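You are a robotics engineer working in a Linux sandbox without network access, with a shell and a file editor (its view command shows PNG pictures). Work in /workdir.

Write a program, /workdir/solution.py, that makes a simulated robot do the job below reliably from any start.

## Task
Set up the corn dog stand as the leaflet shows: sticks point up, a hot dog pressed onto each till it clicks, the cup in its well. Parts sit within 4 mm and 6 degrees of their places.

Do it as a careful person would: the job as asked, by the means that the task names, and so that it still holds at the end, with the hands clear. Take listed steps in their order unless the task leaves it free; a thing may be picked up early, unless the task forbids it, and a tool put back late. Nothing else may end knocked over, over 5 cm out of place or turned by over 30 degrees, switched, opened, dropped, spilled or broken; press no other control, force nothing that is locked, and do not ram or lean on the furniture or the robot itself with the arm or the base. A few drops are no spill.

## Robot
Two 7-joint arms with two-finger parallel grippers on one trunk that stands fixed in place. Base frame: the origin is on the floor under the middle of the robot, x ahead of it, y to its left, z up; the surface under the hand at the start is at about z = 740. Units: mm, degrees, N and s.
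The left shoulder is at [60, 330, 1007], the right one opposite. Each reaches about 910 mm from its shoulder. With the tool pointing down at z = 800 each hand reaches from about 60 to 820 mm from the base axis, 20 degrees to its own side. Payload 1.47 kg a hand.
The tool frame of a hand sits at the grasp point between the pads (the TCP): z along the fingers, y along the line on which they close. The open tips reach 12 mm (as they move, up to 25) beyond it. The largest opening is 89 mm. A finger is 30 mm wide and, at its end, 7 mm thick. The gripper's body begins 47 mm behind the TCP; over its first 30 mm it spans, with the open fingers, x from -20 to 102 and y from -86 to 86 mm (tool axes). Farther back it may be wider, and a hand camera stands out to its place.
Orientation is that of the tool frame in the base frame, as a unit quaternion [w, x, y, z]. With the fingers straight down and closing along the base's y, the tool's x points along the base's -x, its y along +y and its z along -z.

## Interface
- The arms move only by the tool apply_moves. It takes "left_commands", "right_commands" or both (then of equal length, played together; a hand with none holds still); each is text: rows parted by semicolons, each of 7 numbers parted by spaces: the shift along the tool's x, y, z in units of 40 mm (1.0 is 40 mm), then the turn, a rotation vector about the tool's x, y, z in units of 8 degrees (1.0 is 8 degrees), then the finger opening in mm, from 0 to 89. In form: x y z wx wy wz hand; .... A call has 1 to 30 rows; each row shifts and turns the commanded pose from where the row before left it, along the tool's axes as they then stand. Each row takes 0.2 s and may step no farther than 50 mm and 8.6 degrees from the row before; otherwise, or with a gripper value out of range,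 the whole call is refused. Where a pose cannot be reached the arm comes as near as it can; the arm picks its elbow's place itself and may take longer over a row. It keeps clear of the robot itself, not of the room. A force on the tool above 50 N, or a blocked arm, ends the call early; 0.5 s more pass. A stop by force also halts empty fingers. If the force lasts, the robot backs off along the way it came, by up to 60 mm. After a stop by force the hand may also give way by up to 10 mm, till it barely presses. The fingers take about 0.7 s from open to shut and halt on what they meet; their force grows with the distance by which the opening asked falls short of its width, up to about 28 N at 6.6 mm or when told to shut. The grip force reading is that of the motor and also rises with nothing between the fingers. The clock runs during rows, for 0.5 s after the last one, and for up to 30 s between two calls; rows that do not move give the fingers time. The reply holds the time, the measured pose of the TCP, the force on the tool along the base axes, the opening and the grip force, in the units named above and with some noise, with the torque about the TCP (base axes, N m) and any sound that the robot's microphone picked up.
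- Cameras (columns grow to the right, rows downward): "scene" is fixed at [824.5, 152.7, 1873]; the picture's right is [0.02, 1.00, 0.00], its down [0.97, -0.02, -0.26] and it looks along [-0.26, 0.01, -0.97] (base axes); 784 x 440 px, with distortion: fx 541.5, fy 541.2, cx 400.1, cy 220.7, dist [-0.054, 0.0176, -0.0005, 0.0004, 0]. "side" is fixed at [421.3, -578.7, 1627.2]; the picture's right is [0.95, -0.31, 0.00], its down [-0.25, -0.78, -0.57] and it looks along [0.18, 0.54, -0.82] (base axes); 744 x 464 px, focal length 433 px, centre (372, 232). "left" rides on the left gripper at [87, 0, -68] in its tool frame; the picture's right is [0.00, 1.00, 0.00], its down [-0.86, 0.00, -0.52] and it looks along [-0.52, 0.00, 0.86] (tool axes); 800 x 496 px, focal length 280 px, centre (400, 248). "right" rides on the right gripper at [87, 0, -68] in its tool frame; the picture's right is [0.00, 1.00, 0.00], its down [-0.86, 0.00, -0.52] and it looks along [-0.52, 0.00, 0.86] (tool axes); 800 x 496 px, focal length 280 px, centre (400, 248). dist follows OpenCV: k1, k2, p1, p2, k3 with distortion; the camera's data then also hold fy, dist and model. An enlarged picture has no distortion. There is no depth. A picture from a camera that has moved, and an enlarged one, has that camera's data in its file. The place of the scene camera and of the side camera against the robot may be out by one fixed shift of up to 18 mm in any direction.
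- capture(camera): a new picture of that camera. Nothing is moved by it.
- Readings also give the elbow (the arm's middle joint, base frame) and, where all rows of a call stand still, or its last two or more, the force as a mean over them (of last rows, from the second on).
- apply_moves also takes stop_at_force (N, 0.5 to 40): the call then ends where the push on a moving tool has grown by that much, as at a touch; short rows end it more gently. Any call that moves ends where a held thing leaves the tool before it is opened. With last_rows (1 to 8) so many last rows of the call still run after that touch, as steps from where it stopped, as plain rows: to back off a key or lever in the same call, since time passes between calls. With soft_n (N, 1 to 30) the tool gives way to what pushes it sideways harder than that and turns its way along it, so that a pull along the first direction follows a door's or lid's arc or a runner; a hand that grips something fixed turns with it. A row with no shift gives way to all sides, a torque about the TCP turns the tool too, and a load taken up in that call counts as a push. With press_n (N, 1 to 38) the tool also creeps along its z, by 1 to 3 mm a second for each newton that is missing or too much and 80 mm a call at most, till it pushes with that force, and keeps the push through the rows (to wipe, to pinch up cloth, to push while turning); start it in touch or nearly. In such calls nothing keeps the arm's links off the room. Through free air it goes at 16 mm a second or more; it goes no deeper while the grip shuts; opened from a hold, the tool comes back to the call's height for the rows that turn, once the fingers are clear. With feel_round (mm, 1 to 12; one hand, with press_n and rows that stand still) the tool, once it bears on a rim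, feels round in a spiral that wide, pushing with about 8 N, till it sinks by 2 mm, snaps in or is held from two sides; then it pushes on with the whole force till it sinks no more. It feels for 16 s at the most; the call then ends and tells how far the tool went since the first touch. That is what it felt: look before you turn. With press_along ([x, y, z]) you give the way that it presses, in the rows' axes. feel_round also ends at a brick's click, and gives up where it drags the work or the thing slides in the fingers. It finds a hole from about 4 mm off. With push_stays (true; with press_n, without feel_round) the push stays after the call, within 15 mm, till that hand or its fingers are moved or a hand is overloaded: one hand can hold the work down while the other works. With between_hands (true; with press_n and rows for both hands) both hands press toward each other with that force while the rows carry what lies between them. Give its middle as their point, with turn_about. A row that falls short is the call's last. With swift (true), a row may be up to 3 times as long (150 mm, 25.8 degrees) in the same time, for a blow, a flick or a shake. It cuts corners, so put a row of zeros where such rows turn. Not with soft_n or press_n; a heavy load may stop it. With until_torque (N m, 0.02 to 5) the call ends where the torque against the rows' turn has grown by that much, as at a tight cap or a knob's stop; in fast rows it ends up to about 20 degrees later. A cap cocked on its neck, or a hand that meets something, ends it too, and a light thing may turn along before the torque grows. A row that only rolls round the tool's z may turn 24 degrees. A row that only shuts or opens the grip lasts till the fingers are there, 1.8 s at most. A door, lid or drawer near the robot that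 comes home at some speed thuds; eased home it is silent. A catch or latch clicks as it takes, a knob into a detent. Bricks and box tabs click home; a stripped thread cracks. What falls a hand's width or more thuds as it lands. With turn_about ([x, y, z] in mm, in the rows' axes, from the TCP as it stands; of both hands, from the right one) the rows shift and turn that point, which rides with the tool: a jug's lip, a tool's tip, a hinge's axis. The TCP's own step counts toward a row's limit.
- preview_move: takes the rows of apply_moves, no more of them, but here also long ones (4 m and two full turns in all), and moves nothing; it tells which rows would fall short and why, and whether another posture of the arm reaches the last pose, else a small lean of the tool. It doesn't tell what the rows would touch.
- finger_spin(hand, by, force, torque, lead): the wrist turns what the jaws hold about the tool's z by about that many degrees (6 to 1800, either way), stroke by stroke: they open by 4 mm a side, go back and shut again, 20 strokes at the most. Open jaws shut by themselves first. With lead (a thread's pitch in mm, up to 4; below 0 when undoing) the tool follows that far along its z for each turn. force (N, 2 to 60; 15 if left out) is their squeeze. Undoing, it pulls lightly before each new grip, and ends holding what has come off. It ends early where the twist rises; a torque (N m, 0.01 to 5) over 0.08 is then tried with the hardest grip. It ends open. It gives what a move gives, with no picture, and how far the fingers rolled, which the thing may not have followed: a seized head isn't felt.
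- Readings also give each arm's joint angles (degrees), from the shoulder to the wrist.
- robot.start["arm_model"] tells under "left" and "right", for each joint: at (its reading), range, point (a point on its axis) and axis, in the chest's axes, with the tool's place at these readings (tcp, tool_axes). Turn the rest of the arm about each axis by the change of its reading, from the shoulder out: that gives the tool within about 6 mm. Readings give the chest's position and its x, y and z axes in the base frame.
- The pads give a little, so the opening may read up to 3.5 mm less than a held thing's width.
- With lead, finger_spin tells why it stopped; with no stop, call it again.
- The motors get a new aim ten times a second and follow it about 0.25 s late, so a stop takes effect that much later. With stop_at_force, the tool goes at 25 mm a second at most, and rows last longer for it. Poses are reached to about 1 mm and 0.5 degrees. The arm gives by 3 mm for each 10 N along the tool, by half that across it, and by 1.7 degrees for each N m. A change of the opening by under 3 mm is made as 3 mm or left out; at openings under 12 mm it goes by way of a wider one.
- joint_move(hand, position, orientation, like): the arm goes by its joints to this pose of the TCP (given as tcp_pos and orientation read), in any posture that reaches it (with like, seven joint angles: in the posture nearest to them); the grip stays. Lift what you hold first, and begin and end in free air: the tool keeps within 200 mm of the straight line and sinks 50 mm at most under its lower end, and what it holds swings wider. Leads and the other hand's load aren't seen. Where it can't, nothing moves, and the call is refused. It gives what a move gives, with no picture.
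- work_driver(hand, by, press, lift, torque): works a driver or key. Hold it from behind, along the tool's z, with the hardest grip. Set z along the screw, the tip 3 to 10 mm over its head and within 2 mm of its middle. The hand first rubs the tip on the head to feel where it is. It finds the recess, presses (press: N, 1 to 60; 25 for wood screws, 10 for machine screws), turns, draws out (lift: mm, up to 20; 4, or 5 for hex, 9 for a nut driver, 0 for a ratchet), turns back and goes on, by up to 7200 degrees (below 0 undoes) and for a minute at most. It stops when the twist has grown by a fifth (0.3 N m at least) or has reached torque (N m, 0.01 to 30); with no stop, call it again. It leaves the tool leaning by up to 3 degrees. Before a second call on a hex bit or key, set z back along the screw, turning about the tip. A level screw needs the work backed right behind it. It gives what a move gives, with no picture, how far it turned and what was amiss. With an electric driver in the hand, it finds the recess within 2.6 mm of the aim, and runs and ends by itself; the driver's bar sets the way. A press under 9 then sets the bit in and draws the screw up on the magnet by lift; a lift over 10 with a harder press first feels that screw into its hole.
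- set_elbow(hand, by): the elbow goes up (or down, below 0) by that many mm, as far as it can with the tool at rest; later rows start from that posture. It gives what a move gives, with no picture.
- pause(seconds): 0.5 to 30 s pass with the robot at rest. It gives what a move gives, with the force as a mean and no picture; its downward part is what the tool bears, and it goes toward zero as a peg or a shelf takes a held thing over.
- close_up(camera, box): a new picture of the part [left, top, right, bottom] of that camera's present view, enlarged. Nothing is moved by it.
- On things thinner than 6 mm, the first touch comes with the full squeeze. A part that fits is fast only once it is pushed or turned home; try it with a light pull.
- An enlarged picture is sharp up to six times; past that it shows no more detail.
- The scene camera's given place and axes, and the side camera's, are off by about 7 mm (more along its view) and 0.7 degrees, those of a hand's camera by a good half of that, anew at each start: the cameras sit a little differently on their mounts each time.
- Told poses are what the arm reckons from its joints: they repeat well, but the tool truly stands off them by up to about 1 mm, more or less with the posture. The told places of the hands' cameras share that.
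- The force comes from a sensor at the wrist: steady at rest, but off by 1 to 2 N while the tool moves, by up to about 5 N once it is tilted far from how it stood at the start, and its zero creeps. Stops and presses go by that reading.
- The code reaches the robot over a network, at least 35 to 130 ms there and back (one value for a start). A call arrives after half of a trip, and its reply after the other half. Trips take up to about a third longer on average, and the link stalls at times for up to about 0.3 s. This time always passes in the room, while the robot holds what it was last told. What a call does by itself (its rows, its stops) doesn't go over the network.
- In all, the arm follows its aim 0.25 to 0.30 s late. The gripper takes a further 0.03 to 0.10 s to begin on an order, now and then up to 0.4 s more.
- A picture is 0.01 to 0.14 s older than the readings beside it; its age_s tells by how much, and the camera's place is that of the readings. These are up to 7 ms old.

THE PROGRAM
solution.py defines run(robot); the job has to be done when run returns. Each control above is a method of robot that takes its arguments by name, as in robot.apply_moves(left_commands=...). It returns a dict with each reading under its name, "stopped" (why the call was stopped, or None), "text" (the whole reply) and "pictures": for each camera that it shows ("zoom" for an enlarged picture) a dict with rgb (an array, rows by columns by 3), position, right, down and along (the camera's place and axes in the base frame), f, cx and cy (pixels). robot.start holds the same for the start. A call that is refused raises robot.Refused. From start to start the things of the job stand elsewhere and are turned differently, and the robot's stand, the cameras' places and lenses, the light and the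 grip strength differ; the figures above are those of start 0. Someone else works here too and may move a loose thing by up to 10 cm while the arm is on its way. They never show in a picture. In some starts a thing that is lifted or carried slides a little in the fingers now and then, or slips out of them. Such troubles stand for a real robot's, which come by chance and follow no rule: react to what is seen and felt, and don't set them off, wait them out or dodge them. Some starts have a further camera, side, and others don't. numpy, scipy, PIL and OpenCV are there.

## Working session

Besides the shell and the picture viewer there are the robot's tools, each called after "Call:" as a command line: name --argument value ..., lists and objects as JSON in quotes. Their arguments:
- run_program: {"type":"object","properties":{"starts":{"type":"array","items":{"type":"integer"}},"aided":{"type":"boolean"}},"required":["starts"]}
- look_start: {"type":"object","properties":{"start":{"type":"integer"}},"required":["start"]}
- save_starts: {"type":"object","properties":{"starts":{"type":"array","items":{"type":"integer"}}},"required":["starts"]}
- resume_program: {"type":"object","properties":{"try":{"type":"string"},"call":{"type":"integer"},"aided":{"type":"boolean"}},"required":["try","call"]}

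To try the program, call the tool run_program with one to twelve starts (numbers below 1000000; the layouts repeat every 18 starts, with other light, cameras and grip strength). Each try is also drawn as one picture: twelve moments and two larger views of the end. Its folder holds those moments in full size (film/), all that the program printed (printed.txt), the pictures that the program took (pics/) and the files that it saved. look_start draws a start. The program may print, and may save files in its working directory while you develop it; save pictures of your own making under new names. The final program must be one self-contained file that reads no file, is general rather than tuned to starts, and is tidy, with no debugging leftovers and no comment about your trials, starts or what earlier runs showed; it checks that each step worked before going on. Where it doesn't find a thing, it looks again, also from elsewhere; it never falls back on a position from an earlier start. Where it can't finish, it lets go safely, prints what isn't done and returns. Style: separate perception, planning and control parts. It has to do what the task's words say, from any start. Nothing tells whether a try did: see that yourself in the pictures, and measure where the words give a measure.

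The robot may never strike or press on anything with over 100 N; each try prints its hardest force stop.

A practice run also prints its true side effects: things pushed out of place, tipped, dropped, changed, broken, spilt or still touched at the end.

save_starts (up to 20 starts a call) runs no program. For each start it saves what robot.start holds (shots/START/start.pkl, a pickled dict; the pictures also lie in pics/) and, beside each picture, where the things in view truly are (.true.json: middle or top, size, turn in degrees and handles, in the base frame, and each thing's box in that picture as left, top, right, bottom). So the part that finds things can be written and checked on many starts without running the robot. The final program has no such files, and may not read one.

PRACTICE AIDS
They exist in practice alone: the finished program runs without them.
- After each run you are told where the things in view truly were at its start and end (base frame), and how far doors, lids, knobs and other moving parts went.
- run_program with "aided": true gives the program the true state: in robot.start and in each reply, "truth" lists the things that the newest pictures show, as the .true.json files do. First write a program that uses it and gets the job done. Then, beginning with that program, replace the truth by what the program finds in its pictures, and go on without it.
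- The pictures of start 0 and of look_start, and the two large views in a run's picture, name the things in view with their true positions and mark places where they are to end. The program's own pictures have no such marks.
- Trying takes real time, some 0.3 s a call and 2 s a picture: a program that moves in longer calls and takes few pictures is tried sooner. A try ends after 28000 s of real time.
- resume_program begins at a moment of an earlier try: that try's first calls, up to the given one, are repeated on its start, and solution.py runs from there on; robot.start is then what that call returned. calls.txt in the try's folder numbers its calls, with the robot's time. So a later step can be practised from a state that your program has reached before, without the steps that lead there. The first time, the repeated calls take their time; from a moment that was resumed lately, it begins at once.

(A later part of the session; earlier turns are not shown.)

Call:
run_program --starts '[1020,1021,1022,1023,1024,1025,1026,1027,1028,1029,1030,1031]' --aided false

```text
start 1020: the program ran to its end; ended at 663 s after 402 calls; force stops 0; side effects: none; picture: runs/048_start1020/film.png
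truly, at the start (base frame, mm): skewer block middle [496.0, 46.0, 758.0], turned 54.0 degrees; pointed stick middle [370.0, 393.0, 761.0], turned 172.0 degrees; pointed stick middle [413.0, 387.0, 761.0], turned 172.0 degrees; pointed stick middle [455.0, 381.0, 761.0], turned 172.0 degrees; pointed stick middle [498.0, 374.0, 761.0], turned 172.0 degrees; pointed stick middle [541.0, 368.0, 761.0], turned 172.0 degrees; pointed stick middle [583.0, 362.0, 761.0], turned 172.0 degrees; dipping cup middle [688.0, 74.0, 805.0], turned 1.0 degrees; hot dog middle [379.0, -222.0, 760.0], turned 156.0 degrees; hot dog middle [417.0, -242.0, 760.0], turned 156.0 degrees; hot dog middle [455.0, -261.0, 760.0], turned 156.0 degrees; hot dog middle [494.0, -280.0, 760.0], turned 156.0 degrees; hot dog middle [532.0, -300.0, 760.0], turned 156.0 degrees; hot dog middle [571.0, -319.0, 760.0], turned 156.0 degrees; stick rest middle [477.0, 378.0, 751.0], turned -98.0 degrees; ribbed board middle [475.0, -271.0, 750.0], turned -117.0 degrees
truly, at the end (base frame, mm): skewer block middle [496.0, 46.0, 758.0], turned 54.0 degrees; pointed stick middle [404.0, -80.0, 821.0], turned -110.0 degrees; pointed stick middle [540.0, 105.0, 821.0], turned -87.0 degrees; pointed stick middle [433.0, -44.0, 821.0], turned -87.0 degrees; pointed stick middle [513.0, 69.0, 821.0], turned -6.0 degrees; pointed stick middle [460.0, -7.0, 821.0], turned -57.0 degrees; pointed stick middle [486.0, 30.0, 821.0], turned -45.0 degrees; dipping cup middle [575.0, 158.0, 817.0], turned -40.0 degrees; hot dog middle [542.0, 103.0, 895.0], turned 14.0 degrees; hot dog middle [515.0, 68.0, 895.0], turned 76.0 degrees; hot dog middle [486.0, 29.0, 895.0], turned 96.0 degrees; hot dog middle [462.0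, -8.0, 895.0], turned -16.0 degrees; hot dog middle [433.0, -45.0, 895.0], turned -16.0 degrees; hot dog middle [402.0, -80.0, 895.0], turned -35.0 degrees; muffin middle [375.0, -830.0, 756.0], turned -40.0 degrees; muffin middle [460.0, -820.0, 756.0], turned 10.0 degrees
Straightening: the hot dogs are 4.1, 3.0, 4.1, 5.3, 4.8, 4.8 mm off.
Straightening: the hot dogs are 4.3, 4.8, 4.7, 4.4, 2.4, 2.3 mm off.
Straightening: the hot dogs are 2.6, 4.3, 2.7, 1.8, 3.7, 2.9 mm off.
Straightening: the hot dogs are 1.5, 1.6, 1.2, 1.8, 1.4, 5.3 mm off.
All parts are in; the hot dogs are 1.4, 1.9, 2.1, 1.9, 1.7, 3.6 mm off.
The stand is set up.

start 1021: the program ran to its end; ended at 708 s after 422 calls; force stops 0; side effects: none; picture: runs/048_start1021/film.png
truly, at the start (base frame, mm): skewer block middle [531.0, 1.0, 758.0], turned -105.0 degrees; pointed stick middle [447.0, 317.0, 761.0], turned 179.0 degrees; pointed stick middle [490.0, 317.0, 761.0], turned 179.0 degrees; pointed stick middle [533.0, 316.0, 761.0], turned 179.0 degrees; pointed stick middle [576.0, 316.0, 761.0], turned 179.0 degrees; pointed stick middle [619.0, 315.0, 761.0], turned 179.0 degrees; pointed stick middle [662.0, 315.0, 761.0], turned 179.0 degrees; dipping cup middle [777.0, -210.0, 805.0], turned -133.0 degrees; hot dog middle [382.0, -278.0, 760.0], turned 180.0 degrees; hot dog middle [425.0, -280.0, 760.0], turned 180.0 degrees; hot dog middle [468.0, -282.0, 760.0], turned 180.0 degrees; hot dog middle [511.0, -284.0, 760.0], turned 180.0 degrees; hot dog middle [554.0, -285.0, 760.0], turned 180.0 degrees; hot dog middle [597.0, -287.0, 760.0], turned 180.0 degrees; ribbed board middle [490.0, -283.0, 750.0], turned -93.0 degrees; stick rest middle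 [555.0, 316.0, 751.0], turned -91.0 degrees
truly, at the end (base frame, mm): skewer block middle [531.0, 1.0, 758.0], turned -105.0 degrees; pointed stick middle [513.0, -72.0, 821.0], turned -45.0 degrees; pointed stick middle [525.0, -26.0, 821.0], turned -96.0 degrees; pointed stick middle [535.0, 17.0, 821.0], turned -105.0 degrees; pointed stick middle [549.0, 62.0, 821.0], turned -105.0 degrees; pointed stick middle [561.0, 106.0, 821.0], turned -113.0 degrees; pointed stick middle [571.0, 150.0, 821.0], turned -114.0 degrees; dipping cup middle [496.0, -132.0, 817.0], turned -42.0 degrees; hot dog middle [571.0, 148.0, 895.0], turned 17.0 degrees; hot dog middle [562.0, 106.0, 895.0], turned 26.0 degrees; hot dog middle [550.0, 61.0, 895.0], turned 15.0 degrees; hot dog middle [534.0, 16.0, 895.0], turned -6.0 degrees; hot dog middle [526.0, -25.0, 895.0], turned -6.0 degrees; hot dog middle [514.0, -74.0, 895.0], turned -5.0 degrees; muffin middle [375.0, -830.0, 756.0], turned -40.0 degrees; muffin middle [460.0, -820.0, 756.0], turned 10.0 degrees
Straightening: the hot dogs are 5.2, 5.2, 4.9, 4.6, 4.2, 4.1 mm off.
Straightening: the hot dogs are 4.6, 3.9, 2.8, 3.3, 3.9, 1.7 mm off.
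Straightening: the hot dogs are 2.3, 2.5, 3.9, 3.3, 3.4, 2.1 mm off.
Straightening: the hot dogs are 2.2, 2.6, 2.2, 3.9, 4.1, 2.3 mm off.
Straightening: the hot dogs are 2.6, 2.7, 2.1, 2.2, 4.0, 2.5 mm off.
All parts are in; the hot dogs are 2.6, 3.6, 2.8, 1.8, 2.4, 3.3 mm off.
The stand is set up.

start 1022: the program ran to its end; ended at 836 s after 507 calls; force stops 0; side effects: none; picture: runs/048_start1022/film.png
truly, at the start (base frame, mm): skewer block middle [593.0, -104.0, 758.0], turned -89.0 degrees; pointed stick middle [637.0, 171.0, 761.0], turned -176.0 degrees; pointed stick middle [680.0, 174.0, 761.0], turned -176.0 degrees; pointed stick middle [723.0, 177.0, 761.0], turned -176.0 degrees; pointed stick middle [766.0, 179.0, 761.0], turned -176.0 degrees; pointed stick middle [809.0, 182.0, 761.0], turned -176.0 degrees; pointed stick middle [852.0, 185.0, 761.0], turned -176.0 degrees; dipping cup middle [857.0, -226.0, 805.0], turned -169.0 degrees; hot dog middle [501.0, -409.0, 760.0], turned 177.0 degrees; hot dog middle [544.0, -413.0, 760.0], turned 177.0 degrees; hot dog middle [587.0, -417.0, 760.0], turned 177.0 degrees; hot dog middle [629.0, -421.0, 760.0], turned 177.0 degrees; hot dog middle [672.0, -425.0, 760.0], turned 177.0 degrees; hot dog middle [715.0, -428.0, 760.0], turned 177.0 degrees; ribbed board middle [608.0, -419.0, 750.0], turned -95.0 degrees
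truly, at the end (base frame, mm): skewer block middle [593.0, -104.0, 758.0], turned -89.0 degrees; pointed stick middle [596.0, -180.0, 821.0], turned -92.0 degrees; pointed stick middle [595.0, -133.0, 821.0], turned -94.0 degrees; pointed stick middle [592.0, -88.0, 821.0], turned -62.0 degrees; pointed stick middle [591.0, -40.0, 821.0], turned -74.0 degrees; pointed stick middle [591.0, 3.0, 821.0], turned -65.0 degrees; pointed stick middle [588.0, 51.0, 821.0], turned -106.0 degrees; dipping cup middle [597.0, -242.0, 817.0], turned -110.0 degrees; hot dog middle [586.0, 51.0, 895.0], turned 0.0 degrees; hot dog middle [591.0, 1.0, 895.0], turned 10.0 degrees; hot dog middle [589.0, -39.0, 895.0], turned 1.0 degrees; hot dog middle [590.0, -89.0, 895.0], turned 11.0 degrees; hot dog middle [596.0, -133.0, 895.0], turned 11.0 degrees; hot dog middle [597.0, -181.0, 895.0], turned 111.0 degrees
Straightening: the hot dogs are 5.1, 5.5, 4.2, 4.3, 5.1, 3.6 mm off.
Straightening: the hot dogs are 2.2, 3.3, 3.2, 4.6, 2.3, 2.6 mm off.
Straightening: the hot dogs are 2.5, 3.5, 3.8, 3.8, 2.9, 3.4 mm off.
Straightening: the hot dogs are 2.7, 4.2, 3.2, 2.9, 3.1, 4.1 mm off.
Straightening: the hot dogs are 3.0, 4.4, 3.5, 3.5, 3.8, 2.6 mm off.
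Straightening: the hot dogs are 3.5, 4.4, 4.0, 4.2, 1.1, 3.2 mm off.
Straightening: the hot dogs are 4.2, 4.3, 3.5, 2.5, 2.6, 3.8 mm off.
Straightening: the hot dogs are 4.0, 4.2, 3.8, 2.8, 4.2, 2.7 mm off.
Straightening: the hot dogs are 3.1, 3.4, 2.7, 3.6, 2.1, 3.9 mm off.
Straightening: the hot dogs are 2.5, 3.2, 2.8, 3.9, 2.4, 2.4 mm off.
All parts are in; the hot dogs are 3.2, 3.5, 3.0, 3.1, 2.7, 2.9 mm off.
The stand is set up.

start 1023: the program ran to its end; ended at 838 s after 404 calls; force stops 0; side effects: none; picture: runs/048_start1023/film.png
truly, at the start (base frame, mm): skewer block middle [616.0, 3.0, 758.0], turned 66.0 degrees; pointed stick middle [550.0, 336.0, 761.0], turned 175.0 degrees; pointed stick middle [593.0, 332.0, 761.0], turned 175.0 degrees; pointed stick middle [635.0, 328.0, 761.0], turned 175.0 degrees; pointed stick middle [678.0, 324.0, 761.0], turned 175.0 degrees; pointed stick middle [721.0, 320.0, 761.0], turned 175.0 degrees; pointed stick middle [764.0, 316.0, 761.0], turned 175.0 degrees; dipping cup middle [805.0, 73.0, 805.0], turned -142.0 degrees; hot dog middle [587.0, -412.0, 760.0], turned -147.0 degrees; hot dog middle [624.0, -390.0, 760.0], turned -147.0 degrees; hot dog middle [661.0, -368.0, 760.0], turned -147.0 degrees; hot dog middle [698.0, -346.0, 760.0], turned -147.0 degrees; hot dog middle [735.0, -324.0, 760.0], turned -147.0 degrees; hot dog middle [772.0, -303.0, 760.0], turned -147.0 degrees; stick rest middle [657.0, 326.0, 751.0], turned -95.0 degrees; ribbed board middle [680.0, -357.0, 750.0], turned -60.0 degrees
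truly, at the end (base frame, mm): skewer block middle [616.0, 3.0, 758.0], turned 66.0 degrees; pointed stick middle [552.0, -138.0, 821.0], turned -95.0 degrees; pointed stick middle [572.0, -96.0, 821.0], turned -95.0 degrees; pointed stick middle [591.0, -54.0, 821.0], turned -95.0 degrees; pointed stick middle [609.0, -13.0, 821.0], turned -95.0 degrees; pointed stick middle [629.0, 30.0, 821.0], turned -95.0 degrees; pointed stick middle [637.0, 16.0, 779.0], turned -2.0 degrees; dipping cup middle [805.0, 73.0, 805.0], turned -142.0 degrees; hot dog middle [587.0, -412.0, 760.0], turned -147.0 degrees; hot dog middle [624.0, -390.0, 760.0], turned -147.0 degrees; hot dog middle [661.0, -368.0, 760.0], turned -147.0 degrees; hot dog middle [698.0, -346.0, 760.0], turned -147.0 degrees; hot dog middle [735.0, -324.0, 760.0], turned -147.0 degrees; hot dog middle [772.0, -303.0, 760.0], turned -147.0 degrees; muffin middle [525.0, -880.0, 756.0], turned -40.0 degrees
Setback: the left arm was stopped on its way (stopped (left hand): the held thing left the tool; the commanded pose is now the measured one).
Setback: the stick isn't where it was.
Setback: the stick isn't where it was.
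Setback: the stick isn't where it was.
Setback: the stick isn't where it was.
Setback: the stick isn't where it was.
Not finished: a step failed again and again. Not set in: 1 stick(s), 6 hot dog(s), 1 cup(s); not pressed home: 0 hot dog(s).

start 1024: the program ran to its end; ended at 719 s after 430 calls; force stops 0; side effects: none; picture: runs/048_start1024/film.png
truly, at the start (base frame, mm): skewer block middle [604.0, 85.0, 758.0], turned 88.0 degrees; pointed stick middle [466.0, 363.0, 761.0], turned -162.0 degrees; pointed stick middle [507.0, 376.0, 761.0], turned -162.0 degrees; pointed stick middle [548.0, 389.0, 761.0], turned -162.0 degrees; pointed stick middle [589.0, 402.0, 761.0], turned -162.0 degrees; pointed stick middle [630.0, 415.0, 761.0], turned -162.0 degrees; pointed stick middle [671.0, 427.0, 761.0], turned -162.0 degrees; dipping cup middle [712.0, 91.0, 805.0], turned -176.0 degrees; hot dog middle [426.0, -186.0, 760.0], turned 175.0 degrees; hot dog middle [468.0, -191.0, 760.0], turned 175.0 degrees; hot dog middle [511.0, -196.0, 760.0], turned 175.0 degrees; hot dog middle [554.0, -202.0, 760.0], turned 175.0 degrees; hot dog middle [596.0, -207.0, 760.0], turned 175.0 degrees; hot dog middle [639.0, -212.0, 760.0], turned 175.0 degrees; stick rest middle [568.0, 395.0, 751.0], turned -73.0 degrees; ribbed board middle [532.0, -199.0, 750.0], turned -97.0 degrees
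truly, at the end (base frame, mm): skewer block middle [604.0, 85.0, 758.0], turned 88.0 degrees; pointed stick middle [599.0, -71.0, 821.0], turned -94.0 degrees; pointed stick middle [600.0, -24.0, 821.0], turned -92.0 degrees; pointed stick middle [604.0, 21.0, 821.0], turned -82.0 degrees; pointed stick middle [605.0, 67.0, 821.0], turned -94.0 degrees; pointed stick middle [604.0, 113.0, 821.0], turned -98.0 degrees; dipping cup middle [609.0, 222.0, 817.0], turned 165.0 degrees; hot dog middle [607.0, 156.0, 895.0], turned 59.0 degrees; hot dog middle [602.0, 113.0, 895.0], turned 67.0 degrees; hot dog middle [606.0, 66.0, 895.0], turned 57.0 degrees; hot dog middle [605.0, 20.0, 895.0], turned 7.0 degrees; hot dog middle [599.0, -24.0, 895.0], turned -2.0 degrees; hot dog middle [599.0, -72.0, 895.0], turned -2.0 degrees; muffin middle [425.0, -780.0, 756.0], turned -40.0 degrees; muffin middle [510.0, -770.0, 756.0], turned 10.0 degrees; muffin middle [595.0, -780.0, 756.0], turned 60.0 degrees
Straightening: the hot dogs are 3.4, 1.3, 4.0, 4.6, 4.7, 4.9 mm off.
Straightening: the hot dogs are 4.1, 2.1, 4.9, 3.2, 2.5, 1.7 mm off.
Straightening: the hot dogs are 3.5, 2.7, 3.5, 3.8, 2.3, 3.1 mm off.
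Straightening: the hot dogs are 4.5, 1.9, 3.3, 2.5, 3.2, 3.4 mm off.
Straightening: the hot dogs are 2.1, 2.2, 3.6, 2.4, 3.0, 3.6 mm off.
Straightening: the hot dogs are 2.5, 2.5, 2.5, 2.2, 3.0, 3.9 mm off.
Straightening: the hot dogs are 2.7, 2.7, 2.6, 2.3, 3.9, 3.1 mm off.
All parts are in; the hot dogs are 2.8, 3.0, 2.7, 2.4, 3.0, 3.1 mm off.
The stand is set up.

start 1025: the program ran to its end; ended at 730 s after 444 calls; force stops 0; side effects: none; picture: runs/048_start1025/film.png
truly, at the start (base frame, mm): skewer block middle [463.0, -120.0, 758.0], turned -98.0 degrees; pointed stick middle [434.0, 214.0, 761.0], turned -179.0 degrees; pointed stick middle [477.0, 214.0, 761.0], turned -179.0 degrees; pointed stick middle [520.0, 214.0, 761.0], turned -179.0 degrees; pointed stick middle [563.0, 215.0, 761.0], turned -179.0 degrees; pointed stick middle [606.0, 215.0, 761.0], turned -179.0 degrees; pointed stick middle [649.0, 216.0, 761.0], turned -179.0 degrees; dipping cup middle [591.0, -187.0, 805.0], turned -31.0 degrees; hot dog middle [437.0, -395.0, 760.0], turned -178.0 degrees; hot dog middle [480.0, -395.0, 760.0], turned -178.0 degrees; hot dog middle [523.0, -395.0, 760.0], turned -178.0 degrees; hot dog middle [566.0, -395.0, 760.0], turned -178.0 degrees; hot dog middle [609.0, -395.0, 760.0], turned -178.0 degrees; hot dog middle [652.0, -395.0, 760.0], turned -178.0 degrees; ribbed board middle [545.0, -395.0, 750.0], turned -90.0 degrees; stick rest middle [541.0, 215.0, 751.0], turned -89.0 degrees
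truly, at the end (base frame, mm): skewer block middle [463.0, -120.0, 758.0], turned -98.0 degrees; pointed stick middle [452.0, -195.0, 821.0], turned -110.0 degrees; pointed stick middle [458.0, -150.0, 821.0], turned -118.0 degrees; pointed stick middle [466.0, -104.0, 821.0], turned -128.0 degrees; pointed stick middle [471.0, -57.0, 821.0], turned -128.0 degrees; pointed stick middle [477.0, -11.0, 821.0], turned -132.0 degrees; pointed stick middle [482.0, 33.0, 821.0], turned -136.0 degrees; dipping cup middle [444.0, -257.0, 817.0], turned 155.0 degrees; hot dog middle [481.0, 33.0, 895.0], turned 62.0 degrees; hot dog middle [477.0, -11.0, 895.0], turned 1.0 degrees; hot dog middle [470.0, -57.0, 895.0], turned 113.0 degrees; hot dog middle [467.0, -104.0, 895.0], turned -18.0 degrees; hot dog middle [456.0, -151.0, 895.0], turned 122.0 degrees; hot dog middle [450.0, -196.0, 895.0], turned 131.0 degrees; ribbed board middle [545.0, -395.0, 750.0], turned -90.0 degrees
Straightening: the hot dogs are 5.2, 4.9, 4.1, 4.1, 4.3, 4.5 mm off.
Straightening: the hot dogs are 4.7, 4.5, 3.2, 3.6, 2.2, 1.9 mm off.
Straightening: the hot dogs are 3.7, 2.8, 3.9, 2.4, 2.3, 2.1 mm off.
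Straightening: the hot dogs are 2.5, 2.9, 4.6, 2.6, 3.0, 2.8 mm off.
Straightening: the hot dogs are 2.4, 3.7, 3.4, 3.3, 3.0, 2.9 mm off.
Straightening: the hot dogs are 2.5, 1.5, 3.9, 3.5, 3.5, 3.2 mm off.
Straightening: the hot dogs are 2.3, 1.9, 1.6, 3.9, 3.3, 3.0 mm off.
All parts are in; the hot dogs are 2.4, 1.9, 1.4, 2.4, 3.6, 3.3 mm off.
The stand is set up.

start 1026: the program ran to its end; ended at 883 s after 513 calls; force stops 0; side effects: none; picture: runs/048_start1026/film.png
truly, at the start (base frame, mm): skewer block middle [615.0, 90.0, 758.0], turned -15.0 degrees; pointed stick middle [577.0, 349.0, 761.0], turned 170.0 degrees; pointed stick middle [619.0, 342.0, 761.0], turned 170.0 degrees; pointed stick middle [661.0, 334.0, 761.0], turned 170.0 degrees; pointed stick middle [703.0, 326.0, 761.0], turned 170.0 degrees; pointed stick middle [746.0, 318.0, 761.0], turned 170.0 degrees; pointed stick middle [788.0, 310.0, 761.0], turned 170.0 degrees; dipping cup middle [485.0, -142.0, 805.0], turned 123.0 degrees; hot dog middle [466.0, -344.0, 760.0], turned -165.0 degrees; hot dog middle [508.0, -334.0, 760.0], turned -165.0 degrees; hot dog middle [550.0, -325.0, 760.0], turned -165.0 degrees; hot dog middle [592.0, -315.0, 760.0], turned -165.0 degrees; hot dog middle [633.0, -306.0, 760.0], turned -165.0 degrees; hot dog middle [675.0, -296.0, 760.0], turned -165.0 degrees; ribbed board middle [571.0, -320.0, 750.0], turned -77.0 degrees; stick rest middle [682.0, 330.0, 751.0], turned -101.0 degrees
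truly, at the end (base frame, mm): skewer block middle [615.0, 90.0, 758.0], turned -15.0 degrees; pointed stick middle [687.0, 68.0, 821.0], turned -74.0 degrees; pointed stick middle [644.0, 83.0, 821.0], turned -83.0 degrees; pointed stick middle [597.0, 94.0, 821.0], turned -85.0 degrees; pointed stick middle [555.0, 105.0, 821.0], turned -84.0 degrees; pointed stick middle [509.0, 118.0, 821.0], turned -96.0 degrees; pointed stick middle [467.0, 132.0, 821.0], turned -90.0 degrees; dipping cup middle [747.0, 53.0, 817.0], turned 105.0 degrees; hot dog middle [686.0, 66.0, 895.0], turned 57.0 degrees; hot dog middle [646.0, 83.0, 895.0], turned 26.0 degrees; hot dog middle [595.0, 93.0, 895.0], turned 26.0 degrees; hot dog middle [555.0, 104.0, 895.0], turned 36.0 degrees; hot dog middle [507.0, 118.0, 895.0], turned 4.0 degrees; hot dog middle [468.0, 133.0, 895.0], turned -34.0 degrees; muffin middle [475.0, -830.0, 756.0], turned -40.0 degrees; muffin middle [560.0, -820.0, 756.0], turned 10.0 degrees
Straightening: the hot dogs are 1.4, 4.0, 4.9, 4.4, 5.0, 5.2 mm off.
Straightening: the hot dogs are 1.7, 3.9, 4.8, 2.4, 2.5, 1.6 mm off.
Straightening: the hot dogs are 2.2, 3.1, 3.8, 3.1, 2.7, 2.1 mm off.
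Straightening: the hot dogs are 2.4, 3.8, 3.7, 3.3, 3.4, 2.8 mm off.
Straightening: the hot dogs are 2.7, 3.2, 3.6, 3.9, 3.6, 3.3 mm off.
Straightening: the hot dogs are 2.9, 3.3, 3.9, 2.8, 3.5, 3.3 mm off.
Straightening: the hot dogs are 2.8, 4.2, 2.6, 2.7, 3.6, 3.5 mm off.
Straightening: the hot dogs are 3.3, 1.7, 2.8, 3.2, 4.1, 3.7 mm off.
Straightening: the hot dogs are 3.9, 2.4, 2.8, 3.7, 3.9, 3.0 mm off.
Straightening: the hot dogs are 2.1, 2.7, 3.7, 3.1, 2.9, 3.1 mm off.
All parts are in; the hot dogs are 2.4, 2.7, 2.5, 3.3, 3.1, 3.5 mm off.
The stand is set up.

start 1027: the program ran to its end; ended at 743 s after 412 calls; force stops 0; side effects: none; picture: runs/048_start1027/film.png
truly, at the start (base frame, mm): skewer block middle [721.0, 38.0, 758.0], turned -73.0 degrees; pointed stick middle [593.0, 342.0, 761.0], turned 178.0 degrees; pointed stick middle [636.0, 340.0, 761.0], turned 178.0 degrees; pointed stick middle [679.0, 339.0, 761.0], turned 178.0 degrees; pointed stick middle [722.0, 337.0, 761.0], turned 178.0 degrees; pointed stick middle [765.0, 336.0, 761.0], turned 178.0 degrees; pointed stick middle [808.0, 334.0, 761.0], turned 178.0 degrees; dipping cup middle [511.0, -111.0, 805.0], turned -170.0 degrees; hot dog middle [573.0, -246.0, 760.0], turned -176.0 degrees; hot dog middle [616.0, -245.0, 760.0], turned -176.0 degrees; hot dog middle [659.0, -244.0, 760.0], turned -176.0 degrees; hot dog middle [702.0, -243.0, 760.0], turned -176.0 degrees; hot dog middle [745.0, -242.0, 760.0], turned -176.0 degrees; hot dog middle [788.0, -241.0, 760.0], turned -176.0 degrees; ribbed board middle [681.0, -243.0, 750.0], turned -89.0 degrees
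truly, at the end (base frame, mm): skewer block middle [721.0, 38.0, 758.0], turned -73.0 degrees; pointed stick middle [742.0, -33.0, 821.0], turned -75.0 degrees; pointed stick middle [728.0, 10.0, 821.0], turned -80.0 degrees; pointed stick middle [715.0, 54.0, 821.0], turned -67.0 degrees; pointed stick middle [703.0, 100.0, 821.0], turned -84.0 degrees; pointed stick middle [690.0, 144.0, 821.0], turned -87.0 degrees; pointed stick middle [677.0, 188.0, 821.0], turned -109.0 degrees; dipping cup middle [761.0, -94.0, 817.0], turned -171.0 degrees; hot dog middle [677.0, 190.0, 895.0], turned 24.0 degrees; hot dog middle [690.0, 145.0, 895.0], turned 17.0 degrees; hot dog middle [704.0, 101.0, 895.0], turned 18.0 degrees; hot dog middle [713.0, 54.0, 895.0], turned 8.0 degrees; hot dog middle [726.0, 10.0, 895.0], turned 15.0 degrees; hot dog middle [741.0, -33.0, 895.0], turned -8.0 degrees; muffin middle [525.0, -830.0, 756.0], turned -40.0 degrees
Straightening: the hot dogs are 5.1, 4.7, 4.3, 4.9, 5.2, 4.3 mm off.
Straightening: the hot dogs are 2.1, 2.2, 2.3, 1.6, 3.6, 4.2 mm off.
Straightening: the hot dogs are 4.3, 4.3, 4.1, 3.2, 2.7, 4.9 mm off.
Straightening: the hot dogs are 3.1, 2.3, 2.6, 2.3, 4.6, 3.2 mm off.
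Straightening: the hot dogs are 3.4, 2.4, 3.1, 2.1, 2.2, 3.7 mm off.
All parts are in; the hot dogs are 3.5, 2.4, 3.2, 2.3, 2.7, 1.9 mm off.
The stand is set up.

start 1028: the program ran to its end; ended at 700 s after 416 calls; force stops 0; side effects: none; picture: runs/048_start1028/film.png
truly, at the start (base frame, mm): skewer block middle [531.0, -86.0, 758.0], turned 1.0 degrees; pointed stick middle [415.0, 245.0, 761.0], turned 180.0 degrees; pointed stick middle [458.0, 245.0, 761.0], turned 180.0 degrees; pointed stick middle [501.0, 245.0, 761.0], turned 180.0 degrees; pointed stick middle [544.0, 245.0, 761.0], turned 180.0 degrees; pointed stick middle [587.0, 245.0, 761.0], turned 180.0 degrees; pointed stick middle [630.0, 244.0, 761.0], turned 180.0 degrees; dipping cup middle [705.0, -294.0, 805.0], turned -167.0 degrees; hot dog middle [368.0, -350.0, 760.0], turned -179.0 degrees; hot dog middle [411.0, -351.0, 760.0], turned -179.0 degrees; hot dog middle [454.0, -352.0, 760.0], turned -179.0 degrees; hot dog middle [497.0, -353.0, 760.0], turned -179.0 degrees; hot dog middle [540.0, -354.0, 760.0], turned -179.0 degrees; hot dog middle [583.0, -355.0, 760.0], turned -179.0 degrees; stick rest middle [523.0, 245.0, 751.0], turned -90.0 degrees; ribbed board middle [476.0, -353.0, 750.0], turned -91.0 degrees
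truly, at the end (base frame, mm): skewer block middle [531.0, -86.0, 758.0], turned 1.0 degrees; pointed stick middle [605.0, -84.0, 821.0], turned -90.0 degrees; pointed stick middle [560.0, -86.0, 821.0], turned -40.0 degrees; pointed stick middle [514.0, -87.0, 821.0], turned -51.0 degrees; pointed stick middle [468.0, -86.0, 821.0], turned -37.0 degrees; pointed stick middle [422.0, -90.0, 821.0], turned -30.0 degrees; pointed stick middle [377.0, -89.0, 821.0], turned -79.0 degrees; dipping cup middle [668.0, -83.0, 817.0], turned -112.0 degrees; hot dog middle [604.0, -85.0, 895.0], turned 60.0 degrees; hot dog middle [560.0, -87.0, 895.0], turned 82.0 degrees; hot dog middle [515.0, -88.0, 895.0], turned 82.0 degrees; hot dog middle [468.0, -86.0, 895.0], turned -46.0 degrees; hot dog middle [421.0, -92.0, 895.0], turned -38.0 degrees; hot dog middle [378.0, -88.0, 895.0], turned -39.0 degrees; muffin middle [375.0, -880.0, 756.0], turned -40.0 degrees; muffin middle [460.0, -870.0, 756.0], turned 10.0 degrees
Straightening: the hot dogs are 2.1, 3.9, 7.1, 3.3, 3.4, 4.2 mm off.
Straightening: the hot dogs are 2.4, 2.9, 2.2, 4.8, 4.6, 3.0 mm off.
Straightening: the hot dogs are 2.7, 3.3, 2.7, 3.0, 3.0, 3.9 mm off.
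Straightening: the hot dogs are 2.7, 3.1, 3.4, 3.2, 3.0, 4.3 mm off.
Straightening: the hot dogs are 2.8, 3.8, 3.7, 2.8, 3.0, 1.2 mm off.
Straightening: the hot dogs are 3.8, 1.9, 3.1, 4.4, 4.2, 1.6 mm off.
All parts are in; the hot dogs are 2.2, 3.1, 3.1, 1.0, 1.0, 1.8 mm off.
The stand is set up.

start 1029: the program ran to its end; ended at 666 s after 405 calls; force stops 0; side effects: none; picture: runs/048_start1029/film.png
truly, at the start (base frame, mm): skewer block middle [469.0, -47.0, 758.0], turned -121.0 degrees; pointed stick middle [423.0, 311.0, 761.0], turned 158.0 degrees; pointed stick middle [463.0, 295.0, 761.0], turned 158.0 degrees; pointed stick middle [503.0, 278.0, 761.0], turned 158.0 degrees; pointed stick middle [543.0, 262.0, 761.0], turned 158.0 degrees; pointed stick middle [583.0, 246.0, 761.0], turned 158.0 degrees; pointed stick middle [622.0, 230.0, 761.0], turned 158.0 degrees; dipping cup middle [667.0, -65.0, 805.0], turned -75.0 degrees; hot dog middle [428.0, -387.0, 760.0], turned -162.0 degrees; hot dog middle [470.0, -375.0, 760.0], turned -162.0 degrees; hot dog middle [511.0, -363.0, 760.0], turned -162.0 degrees; hot dog middle [553.0, -352.0, 760.0], turned -162.0 degrees; hot dog middle [594.0, -340.0, 760.0], turned -162.0 degrees; hot dog middle [635.0, -328.0, 760.0], turned -162.0 degrees; ribbed board middle [532.0, -358.0, 750.0], turned -74.0 degrees; stick rest middle [523.0, 270.0, 751.0], turned -112.0 degrees
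truly, at the end (base frame, mm): skewer block middle [469.0, -47.0, 758.0], turned -121.0 degrees; pointed stick middle [429.0, -111.0, 821.0], turned -113.0 degrees; pointed stick middle [452.0, -72.0, 821.0], turned -123.0 degrees; pointed stick middle [479.0, -31.0, 821.0], turned -122.0 degrees; pointed stick middle [549.0, 85.0, 821.0], turned -112.0 degrees; pointed stick middle [502.0, 6.0, 821.0], turned -53.0 degrees; pointed stick middle [527.0, 47.0, 821.0], turned -12.0 degrees; dipping cup middle [397.0, -164.0, 817.0], turned 15.0 degrees; hot dog middle [547.0, 84.0, 895.0], turned 7.0 degrees; hot dog middle [528.0, 48.0, 895.0], turned -2.0 degrees; hot dog middle [503.0, 5.0, 895.0], turned -21.0 degrees; hot dog middle [479.0, -30.0, 895.0], turned -32.0 degrees; hot dog middle [451.0, -71.0, 895.0], turned -22.0 degrees; hot dog middle [428.0, -112.0, 895.0], turned -22.0 degrees; muffin middle [375.0, -930.0, 756.0], turned -40.0 degrees
Straightening: the hot dogs are 4.3, 4.6, 4.9, 4.3, 4.9, 3.6 mm off.
Straightening: the hot dogs are 1.9, 2.1, 3.5, 4.1, 4.4, 5.3 mm off.
Straightening: the hot dogs are 2.1, 2.1, 4.3, 4.4, 3.7, 1.9 mm off.
Straightening: the hot dogs are 3.7, 2.4, 1.8, 2.1, 3.1, 2.2 mm off.
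All parts are in; the hot dogs are 3.0, 2.8, 2.5, 2.2, 3.2, 2.6 mm off.
The stand is set up.

start 1030: the program ran to its end; ended at 652 s after 376 calls; force stops 0; side effects: none; picture: runs/048_start1030/film.png
truly, at the start (base frame, mm): skewer block middle [652.0, 105.0, 758.0], turned 2.0 degrees; pointed stick middle [581.0, 371.0, 761.0], turned -173.0 degrees; pointed stick middle [624.0, 376.0, 761.0], turned -173.0 degrees; pointed stick middle [667.0, 381.0, 761.0], turned -173.0 degrees; pointed stick middle [710.0, 386.0, 761.0], turned -173.0 degrees; pointed stick middle [752.0, 391.0, 761.0], turned -173.0 degrees; pointed stick middle [795.0, 396.0, 761.0], turned -173.0 degrees; dipping cup middle [767.0, -48.0, 805.0], turned 85.0 degrees; hot dog middle [487.0, -195.0, 760.0], turned -173.0 degrees; hot dog middle [530.0, -192.0, 760.0], turned -173.0 degrees; hot dog middle [573.0, -188.0, 760.0], turned -173.0 degrees; hot dog middle [616.0, -185.0, 760.0], turned -173.0 degrees; hot dog middle [659.0, -181.0, 760.0], turned -173.0 degrees; hot dog middle [702.0, -178.0, 760.0], turned -173.0 degrees; ribbed board middle [594.0, -186.0, 750.0], turned -85.0 degrees
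truly, at the end (base frame, mm): skewer block middle [652.0, 105.0, 758.0], turned 2.0 degrees; pointed stick middle [726.0, 107.0, 821.0], turned -65.0 degrees; pointed stick middle [680.0, 105.0, 821.0], turned -66.0 degrees; pointed stick middle [636.0, 103.0, 821.0], turned -67.0 degrees; pointed stick middle [588.0, 102.0, 821.0], turned -84.0 degrees; pointed stick middle [542.0, 99.0, 821.0], turned -75.0 degrees; pointed stick middle [498.0, 98.0, 821.0], turned -103.0 degrees; dipping cup middle [790.0, 110.0, 817.0], turned 23.0 degrees; hot dog middle [725.0, 106.0, 895.0], turned 72.0 degrees; hot dog middle [679.0, 104.0, 895.0], turned 25.0 degrees; hot dog middle [636.0, 102.0, 895.0], turned -16.0 degrees; hot dog middle [586.0, 102.0, 895.0], turned 22.0 degrees; hot dog middle [540.0, 98.0, 895.0], turned -29.0 degrees; hot dog middle [500.0, 98.0, 895.0], turned -16.0 degrees; muffin middle [525.0, -830.0, 756.0], turned -40.0 degrees
Straightening: the hot dogs are 1.9, 4.9, 4.0, 5.3, 4.9, 4.6 mm off.
Straightening: the hot dogs are 3.6, 2.9, 2.4, 4.0, 2.1, 2.0 mm off.
All parts are in; the hot dogs are 2.5, 3.2, 2.9, 1.5, 1.6, 1.0 mm off.
The stand is set up.

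start 1031: the program ran to its end; ended at 657 s after 398 calls; force stops 0; side effects: none; picture: runs/048_start1031/film.png
truly, at the start (base frame, mm): skewer block middle [547.0, 85.0, 758.0], turned 173.0 degrees; pointed stick middle [456.0, 338.0, 761.0], turned -171.0 degrees; pointed stick middle [498.0, 345.0, 761.0], turned -171.0 degrees; pointed stick middle [541.0, 352.0, 761.0], turned -171.0 degrees; pointed stick middle [583.0, 358.0, 761.0], turned -171.0 degrees; pointed stick middle [626.0, 365.0, 761.0], turned -171.0 degrees; pointed stick middle [668.0, 372.0, 761.0], turned -171.0 degrees; dipping cup middle [627.0, -75.0, 805.0], turned 99.0 degrees; hot dog middle [418.0, -212.0, 760.0], turned 160.0 degrees; hot dog middle [458.0, -229.0, 760.0], turned 160.0 degrees; hot dog middle [498.0, -245.0, 760.0], turned 160.0 degrees; hot dog middle [538.0, -262.0, 760.0], turned 160.0 degrees; hot dog middle [577.0, -278.0, 760.0], turned 160.0 degrees; hot dog middle [617.0, -295.0, 760.0], turned 160.0 degrees; stick rest middle [562.0, 355.0, 751.0], turned -81.0 degrees; ribbed board middle [518.0, -254.0, 750.0], turned -113.0 degrees
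truly, at the end (base frame, mm): skewer block middle [547.0, 85.0, 758.0], turned 173.0 degrees; pointed stick middle [701.0, 67.0, 821.0], turned -69.0 degrees; pointed stick middle [655.0, 71.0, 821.0], turned -84.0 degrees; pointed stick middle [611.0, 78.0, 821.0], turned -75.0 degrees; pointed stick middle [565.0, 82.0, 821.0], turned -77.0 degrees; pointed stick middle [519.0, 90.0, 821.0], turned -78.0 degrees; pointed stick middle [474.0, 94.0, 821.0], turned -89.0 degrees; dipping cup middle [410.0, 102.0, 817.0], turned 20.0 degrees; hot dog middle [701.0, 68.0, 895.0], turned 13.0 degrees; hot dog middle [655.0, 71.0, 895.0], turned 52.0 degrees; hot dog middle [612.0, 78.0, 895.0], turned 64.0 degrees; hot dog middle [566.0, 81.0, 895.0], turned 72.0 degrees; hot dog middle [519.0, 91.0, 895.0], turned 72.0 degrees; hot dog middle [475.0, 94.0, 895.0], turned 14.0 degrees; muffin middle [425.0, -780.0, 756.0], turned -40.0 degrees; muffin middle [510.0, -770.0, 756.0], turned 10.0 degrees
Straightening: the hot dogs are 4.1, 3.5, 4.2, 3.8, 4.6, 1.6 mm off.
Straightening: the hot dogs are 2.5, 4.1, 3.1, 2.0, 3.1, 3.5 mm off.
Straightening: the hot dogs are 2.2, 1.1, 3.1, 1.9, 3.1, 3.8 mm off.
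Straightening: the hot dogs are 3.1, 1.5, 3.6, 2.3, 3.8, 2.5 mm off.
Straightening: the hot dogs are 4.1, 1.3, 2.6, 2.8, 2.7, 3.2 mm off.
All parts are in; the hot dogs are 1.7, 1.4, 2.6, 2.7, 2.8, 2.9 mm off.
The stand is set up.
```

```bash
cd /workdir; cp solution.py /tmp/solution_048.py; rm -rf /tmp/src_048; cp -r src /tmp/src_048; ls runs/048_start1023/pics | grep png | tail -50 | tr '\n' ' '; grep -n "" runs/048_start1023/calls.txt | sed -n 100,175p | cut -c1-150
```

```text
318_right.png 324_left.png 326_left.png 328_left.png 331_left.png 333_left.png 335_left.png 338_left.png 340_left.png 342_left.png 344_left.png 347_left.png 351_left.png 355_left.png 357_left.png 359_left.png 362_right.png 364_right.png 366_right.png 369_left.png 371_left.png 375_left.png 377_left.png 379_left.png 381_left.png 383_left.png 385_left.png 390_right.png 393_scene.png 395_left.png 397_left.png 400_left.png 402_left.png 405_scene.png 406_side.png 409_left.png 412_left.png 414_left.png 417_left.png 420_left.png 424_left.png 426_left.png 428_left.png 434_left.png 436_scene.png 437_side.png 440_left.png 443_left.png 446_left.png 452_left.png 100:100 175.9 s capture
101:101 178.1 s apply_moves
102:102 182.0 s apply_moves
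103:103 183.3 s apply_moves
104:104 185.0 s apply_moves
105:105 185.1 s capture
106:106 187.4 s joint_move
107:107 189.1 s joint_move
108:108 189.3 s capture
109:109 190.3 s apply_moves
110:110 193.3 s apply_moves
111:111 194.6 s apply_moves
112:112 194.8 s capture
113:113 196.7 s apply_moves
114:114 198.8 s joint_move
115:115 200.5 s joint_move
116:116 200.6 s capture
117:117 202.8 s apply_moves
118:118 206.8 s apply_moves
119:119 208.1 s apply_moves
120:120 209.8 s apply_moves
121:121 209.9 s capture
122:122 212.9 s joint_move
123:123 214.8 s joint_move
124:124 214.9 s capture
125:125 215.9 s apply_moves
126:126 219.0 s apply_moves
127:127 220.3 s apply_moves
128:128 220.4 s capture
129:129 222.4 s apply_moves
130:130 224.4 s joint_move
131:131 226.0 s joint_move
132:132 227.3 s apply_moves
133:133 229.0 s apply_moves
134:134 231.0 s joint_move
135:135 231.1 s capture
136:136 234.8 s joint_move
137:137 236.5 s apply_moves
138:138 236.7 s capture
139:139 240.5 s joint_move
140:140 240.6 s capture
141:141 244.1 s joint_move
142:142 244.2 s capture
143:143 248.0 s joint_move
144:144 248.2 s capture
145:145 250.7 s apply_moves
146:146 253.0 s joint_move
147:147 255.1 s joint_move
148:148 255.2 s capture
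149:149 260.2 s joint_move
150:150 260.4 s capture
151:151 264.2 s joint_move
152:152 265.9 s apply_moves
153:153 266.0 s capture
154:154 269.9 s joint_move
155:155 270.0 s capture
156:156 273.4 s joint_move
157:157 273.6 s capture
158:158 276.8 s apply_moves
159:159 279.9 s joint_move
160:160 282.9 s joint_move
161:161 283.1 s capture
162:162 284.7 s joint_move
163:163 286.4 s apply_moves
164:164 286.5 s capture
165:165 289.6 s joint_move
166:166 289.8 s capture
167:167 292.3 s joint_move
168:168 292.4 s capture
169:169 296.0 s joint_move
170:170 299.0 s joint_move
171:171 302.0 s joint_move
172:172 302.1 s capture
173:173 304.8 s joint_move
174:174 304.9 s capture
175:175 307.7 s joint_move
```

View /workdir/runs/048_start1023/film.png

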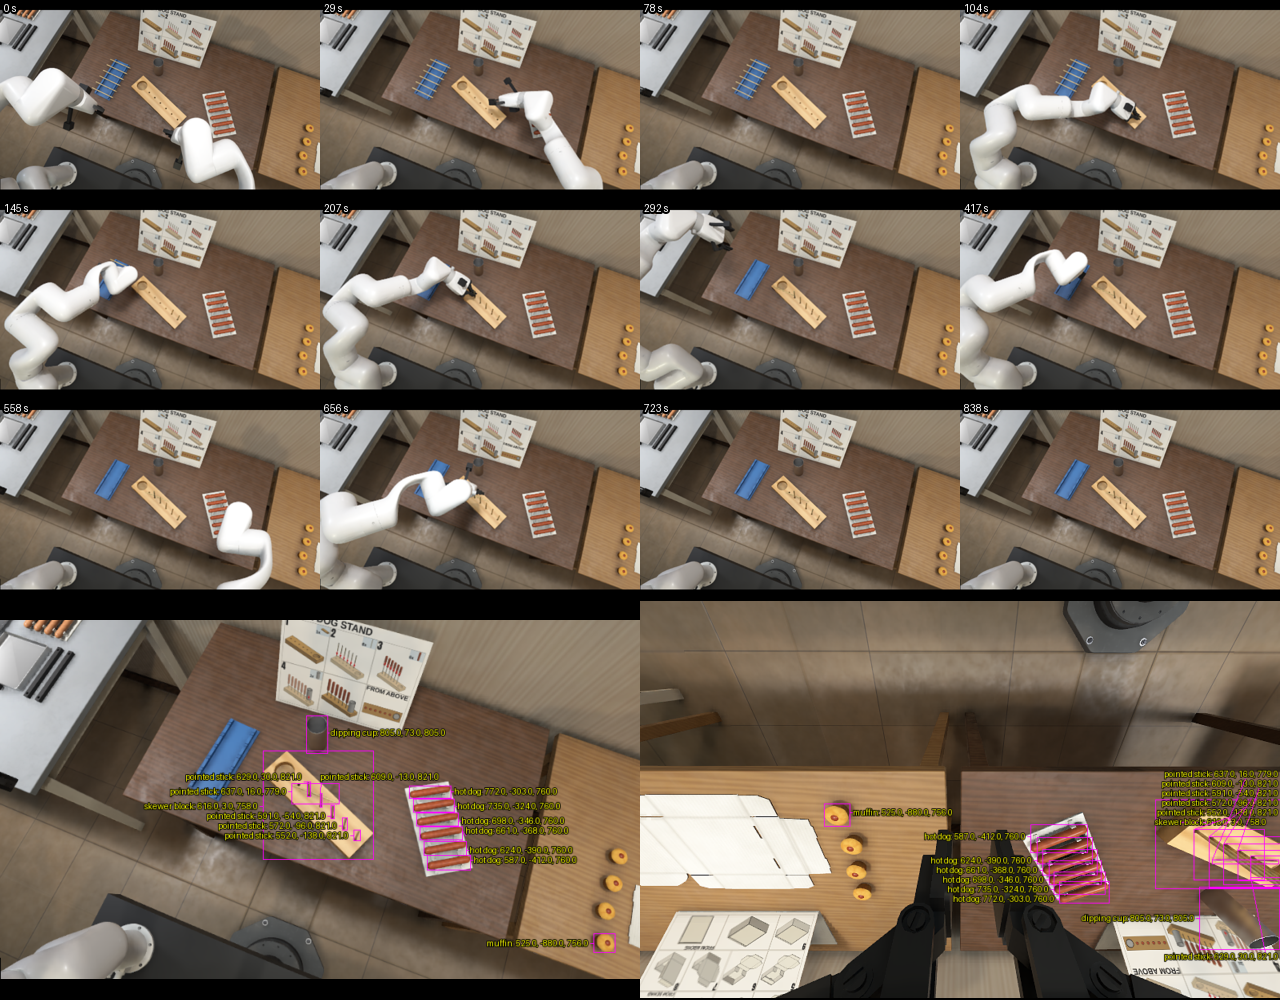

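```bash
cd /workdir; ls runs/048_start1023/pics | grep png | tr '\n' ' '; cat runs/048_start1023/pics/452_left.json; python - <<'E'
import cv2,glob,numpy as np
fs=sorted(glob.glob('/workdir/runs/048_start1023/pics/*.png'))
fs=[f for f in fs if 140<int(f.split('/')[-1][:3])<290]
ims=[]
for f in fs[:48]:
    im=cv2.resize(cv2.imread(f),(330,205),interpolation=cv2.INTER_AREA); cv2.putText(im,f.split('/')[-1][:-4],(3,14),0,0.5,(0,255,255),1); ims.append(im)
while len(ims)%6: ims.append(ims[0]*0)
cv2.imwrite('/tmp/m.png',np.vstack([np.hstack(ims[i:i+6]) for i in range(0,len(ims),6)]))
E
```

```text
000_left.png 000_right.png 000_scene.png 000_side.png 005_scene.png 009_right.png 013_right.png 015_right.png 018_right.png 021_right.png 023_right.png 026_right.png 032_left.png 035_left.png 037_left.png 039_left.png 043_left.png 046_scene.png 047_side.png 048_scene.png 052_left.png 057_left.png 063_left.png 069_left.png 073_left.png 078_left.png 084_left.png 090_left.png 094_left.png 098_left.png 104_left.png 110_left.png 113_left.png 118_left.png 124_left.png 130_left.png 133_left.png 137_left.png 142_left.png 148_left.png 151_left.png 156_left.png 164_scene.png 167_left.png 169_left.png 172_left.png 174_left.png 178_left.png 181_scene.png 184_left.png 186_left.png 188_left.png 193_left.png 196_left.png 198_left.png 201_left.png 205_right.png 207_right.png 210_right.png 213_left.png 215_left.png 217_left.png 220_left.png 223_left.png 225_left.png 227_left.png 230_left.png 233_left.png 235_left.png 237_left.png 240_left.png 245_left.png 247_left.png 249_left.png 251_left.png 253_left.png 259_left.png 261_left.png 263_left.png 265_left.png 268_left.png 270_left.png 274_left.png 276_left.png 278_left.png 281_left.png 283_left.png 286_left.png 290_left.png 292_left.png 295_left.png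 297_left.png 299_left.png 302_left.png 318_right.png 324_left.png 326_left.png 328_left.png 331_left.png 333_left.png 335_left.png 338_left.png 340_left.png 342_left.png 344_left.png 347_left.png 351_left.png 355_left.png 357_left.png 359_left.png 362_right.png 364_right.png 366_right.png 369_left.png 371_left.png 375_left.png 377_left.png 379_left.png 381_left.png 383_left.png 385_left.png 390_right.png 393_scene.png 395_left.png 397_left.png 400_left.png 402_left.png 405_scene.png 406_side.png 409_left.png 412_left.png 414_left.png 417_left.png 420_left.png 424_left.png 426_left.png 428_left.png 434_left.png 436_scene.png 437_side.png 440_left.png 443_left.png 446_left.png 452_left.png {"position": [669.3, 35.1, 1003.6], "right": [-0.9903, 0.0277, 0.1365], "down": [0.0182, 0.9974, -0.07], "along": [-0.1381, -0.0668, -0.9882], "f": 279.9, "cx": 400.0, "cy": 248.0, "age_s": 0.053}
```

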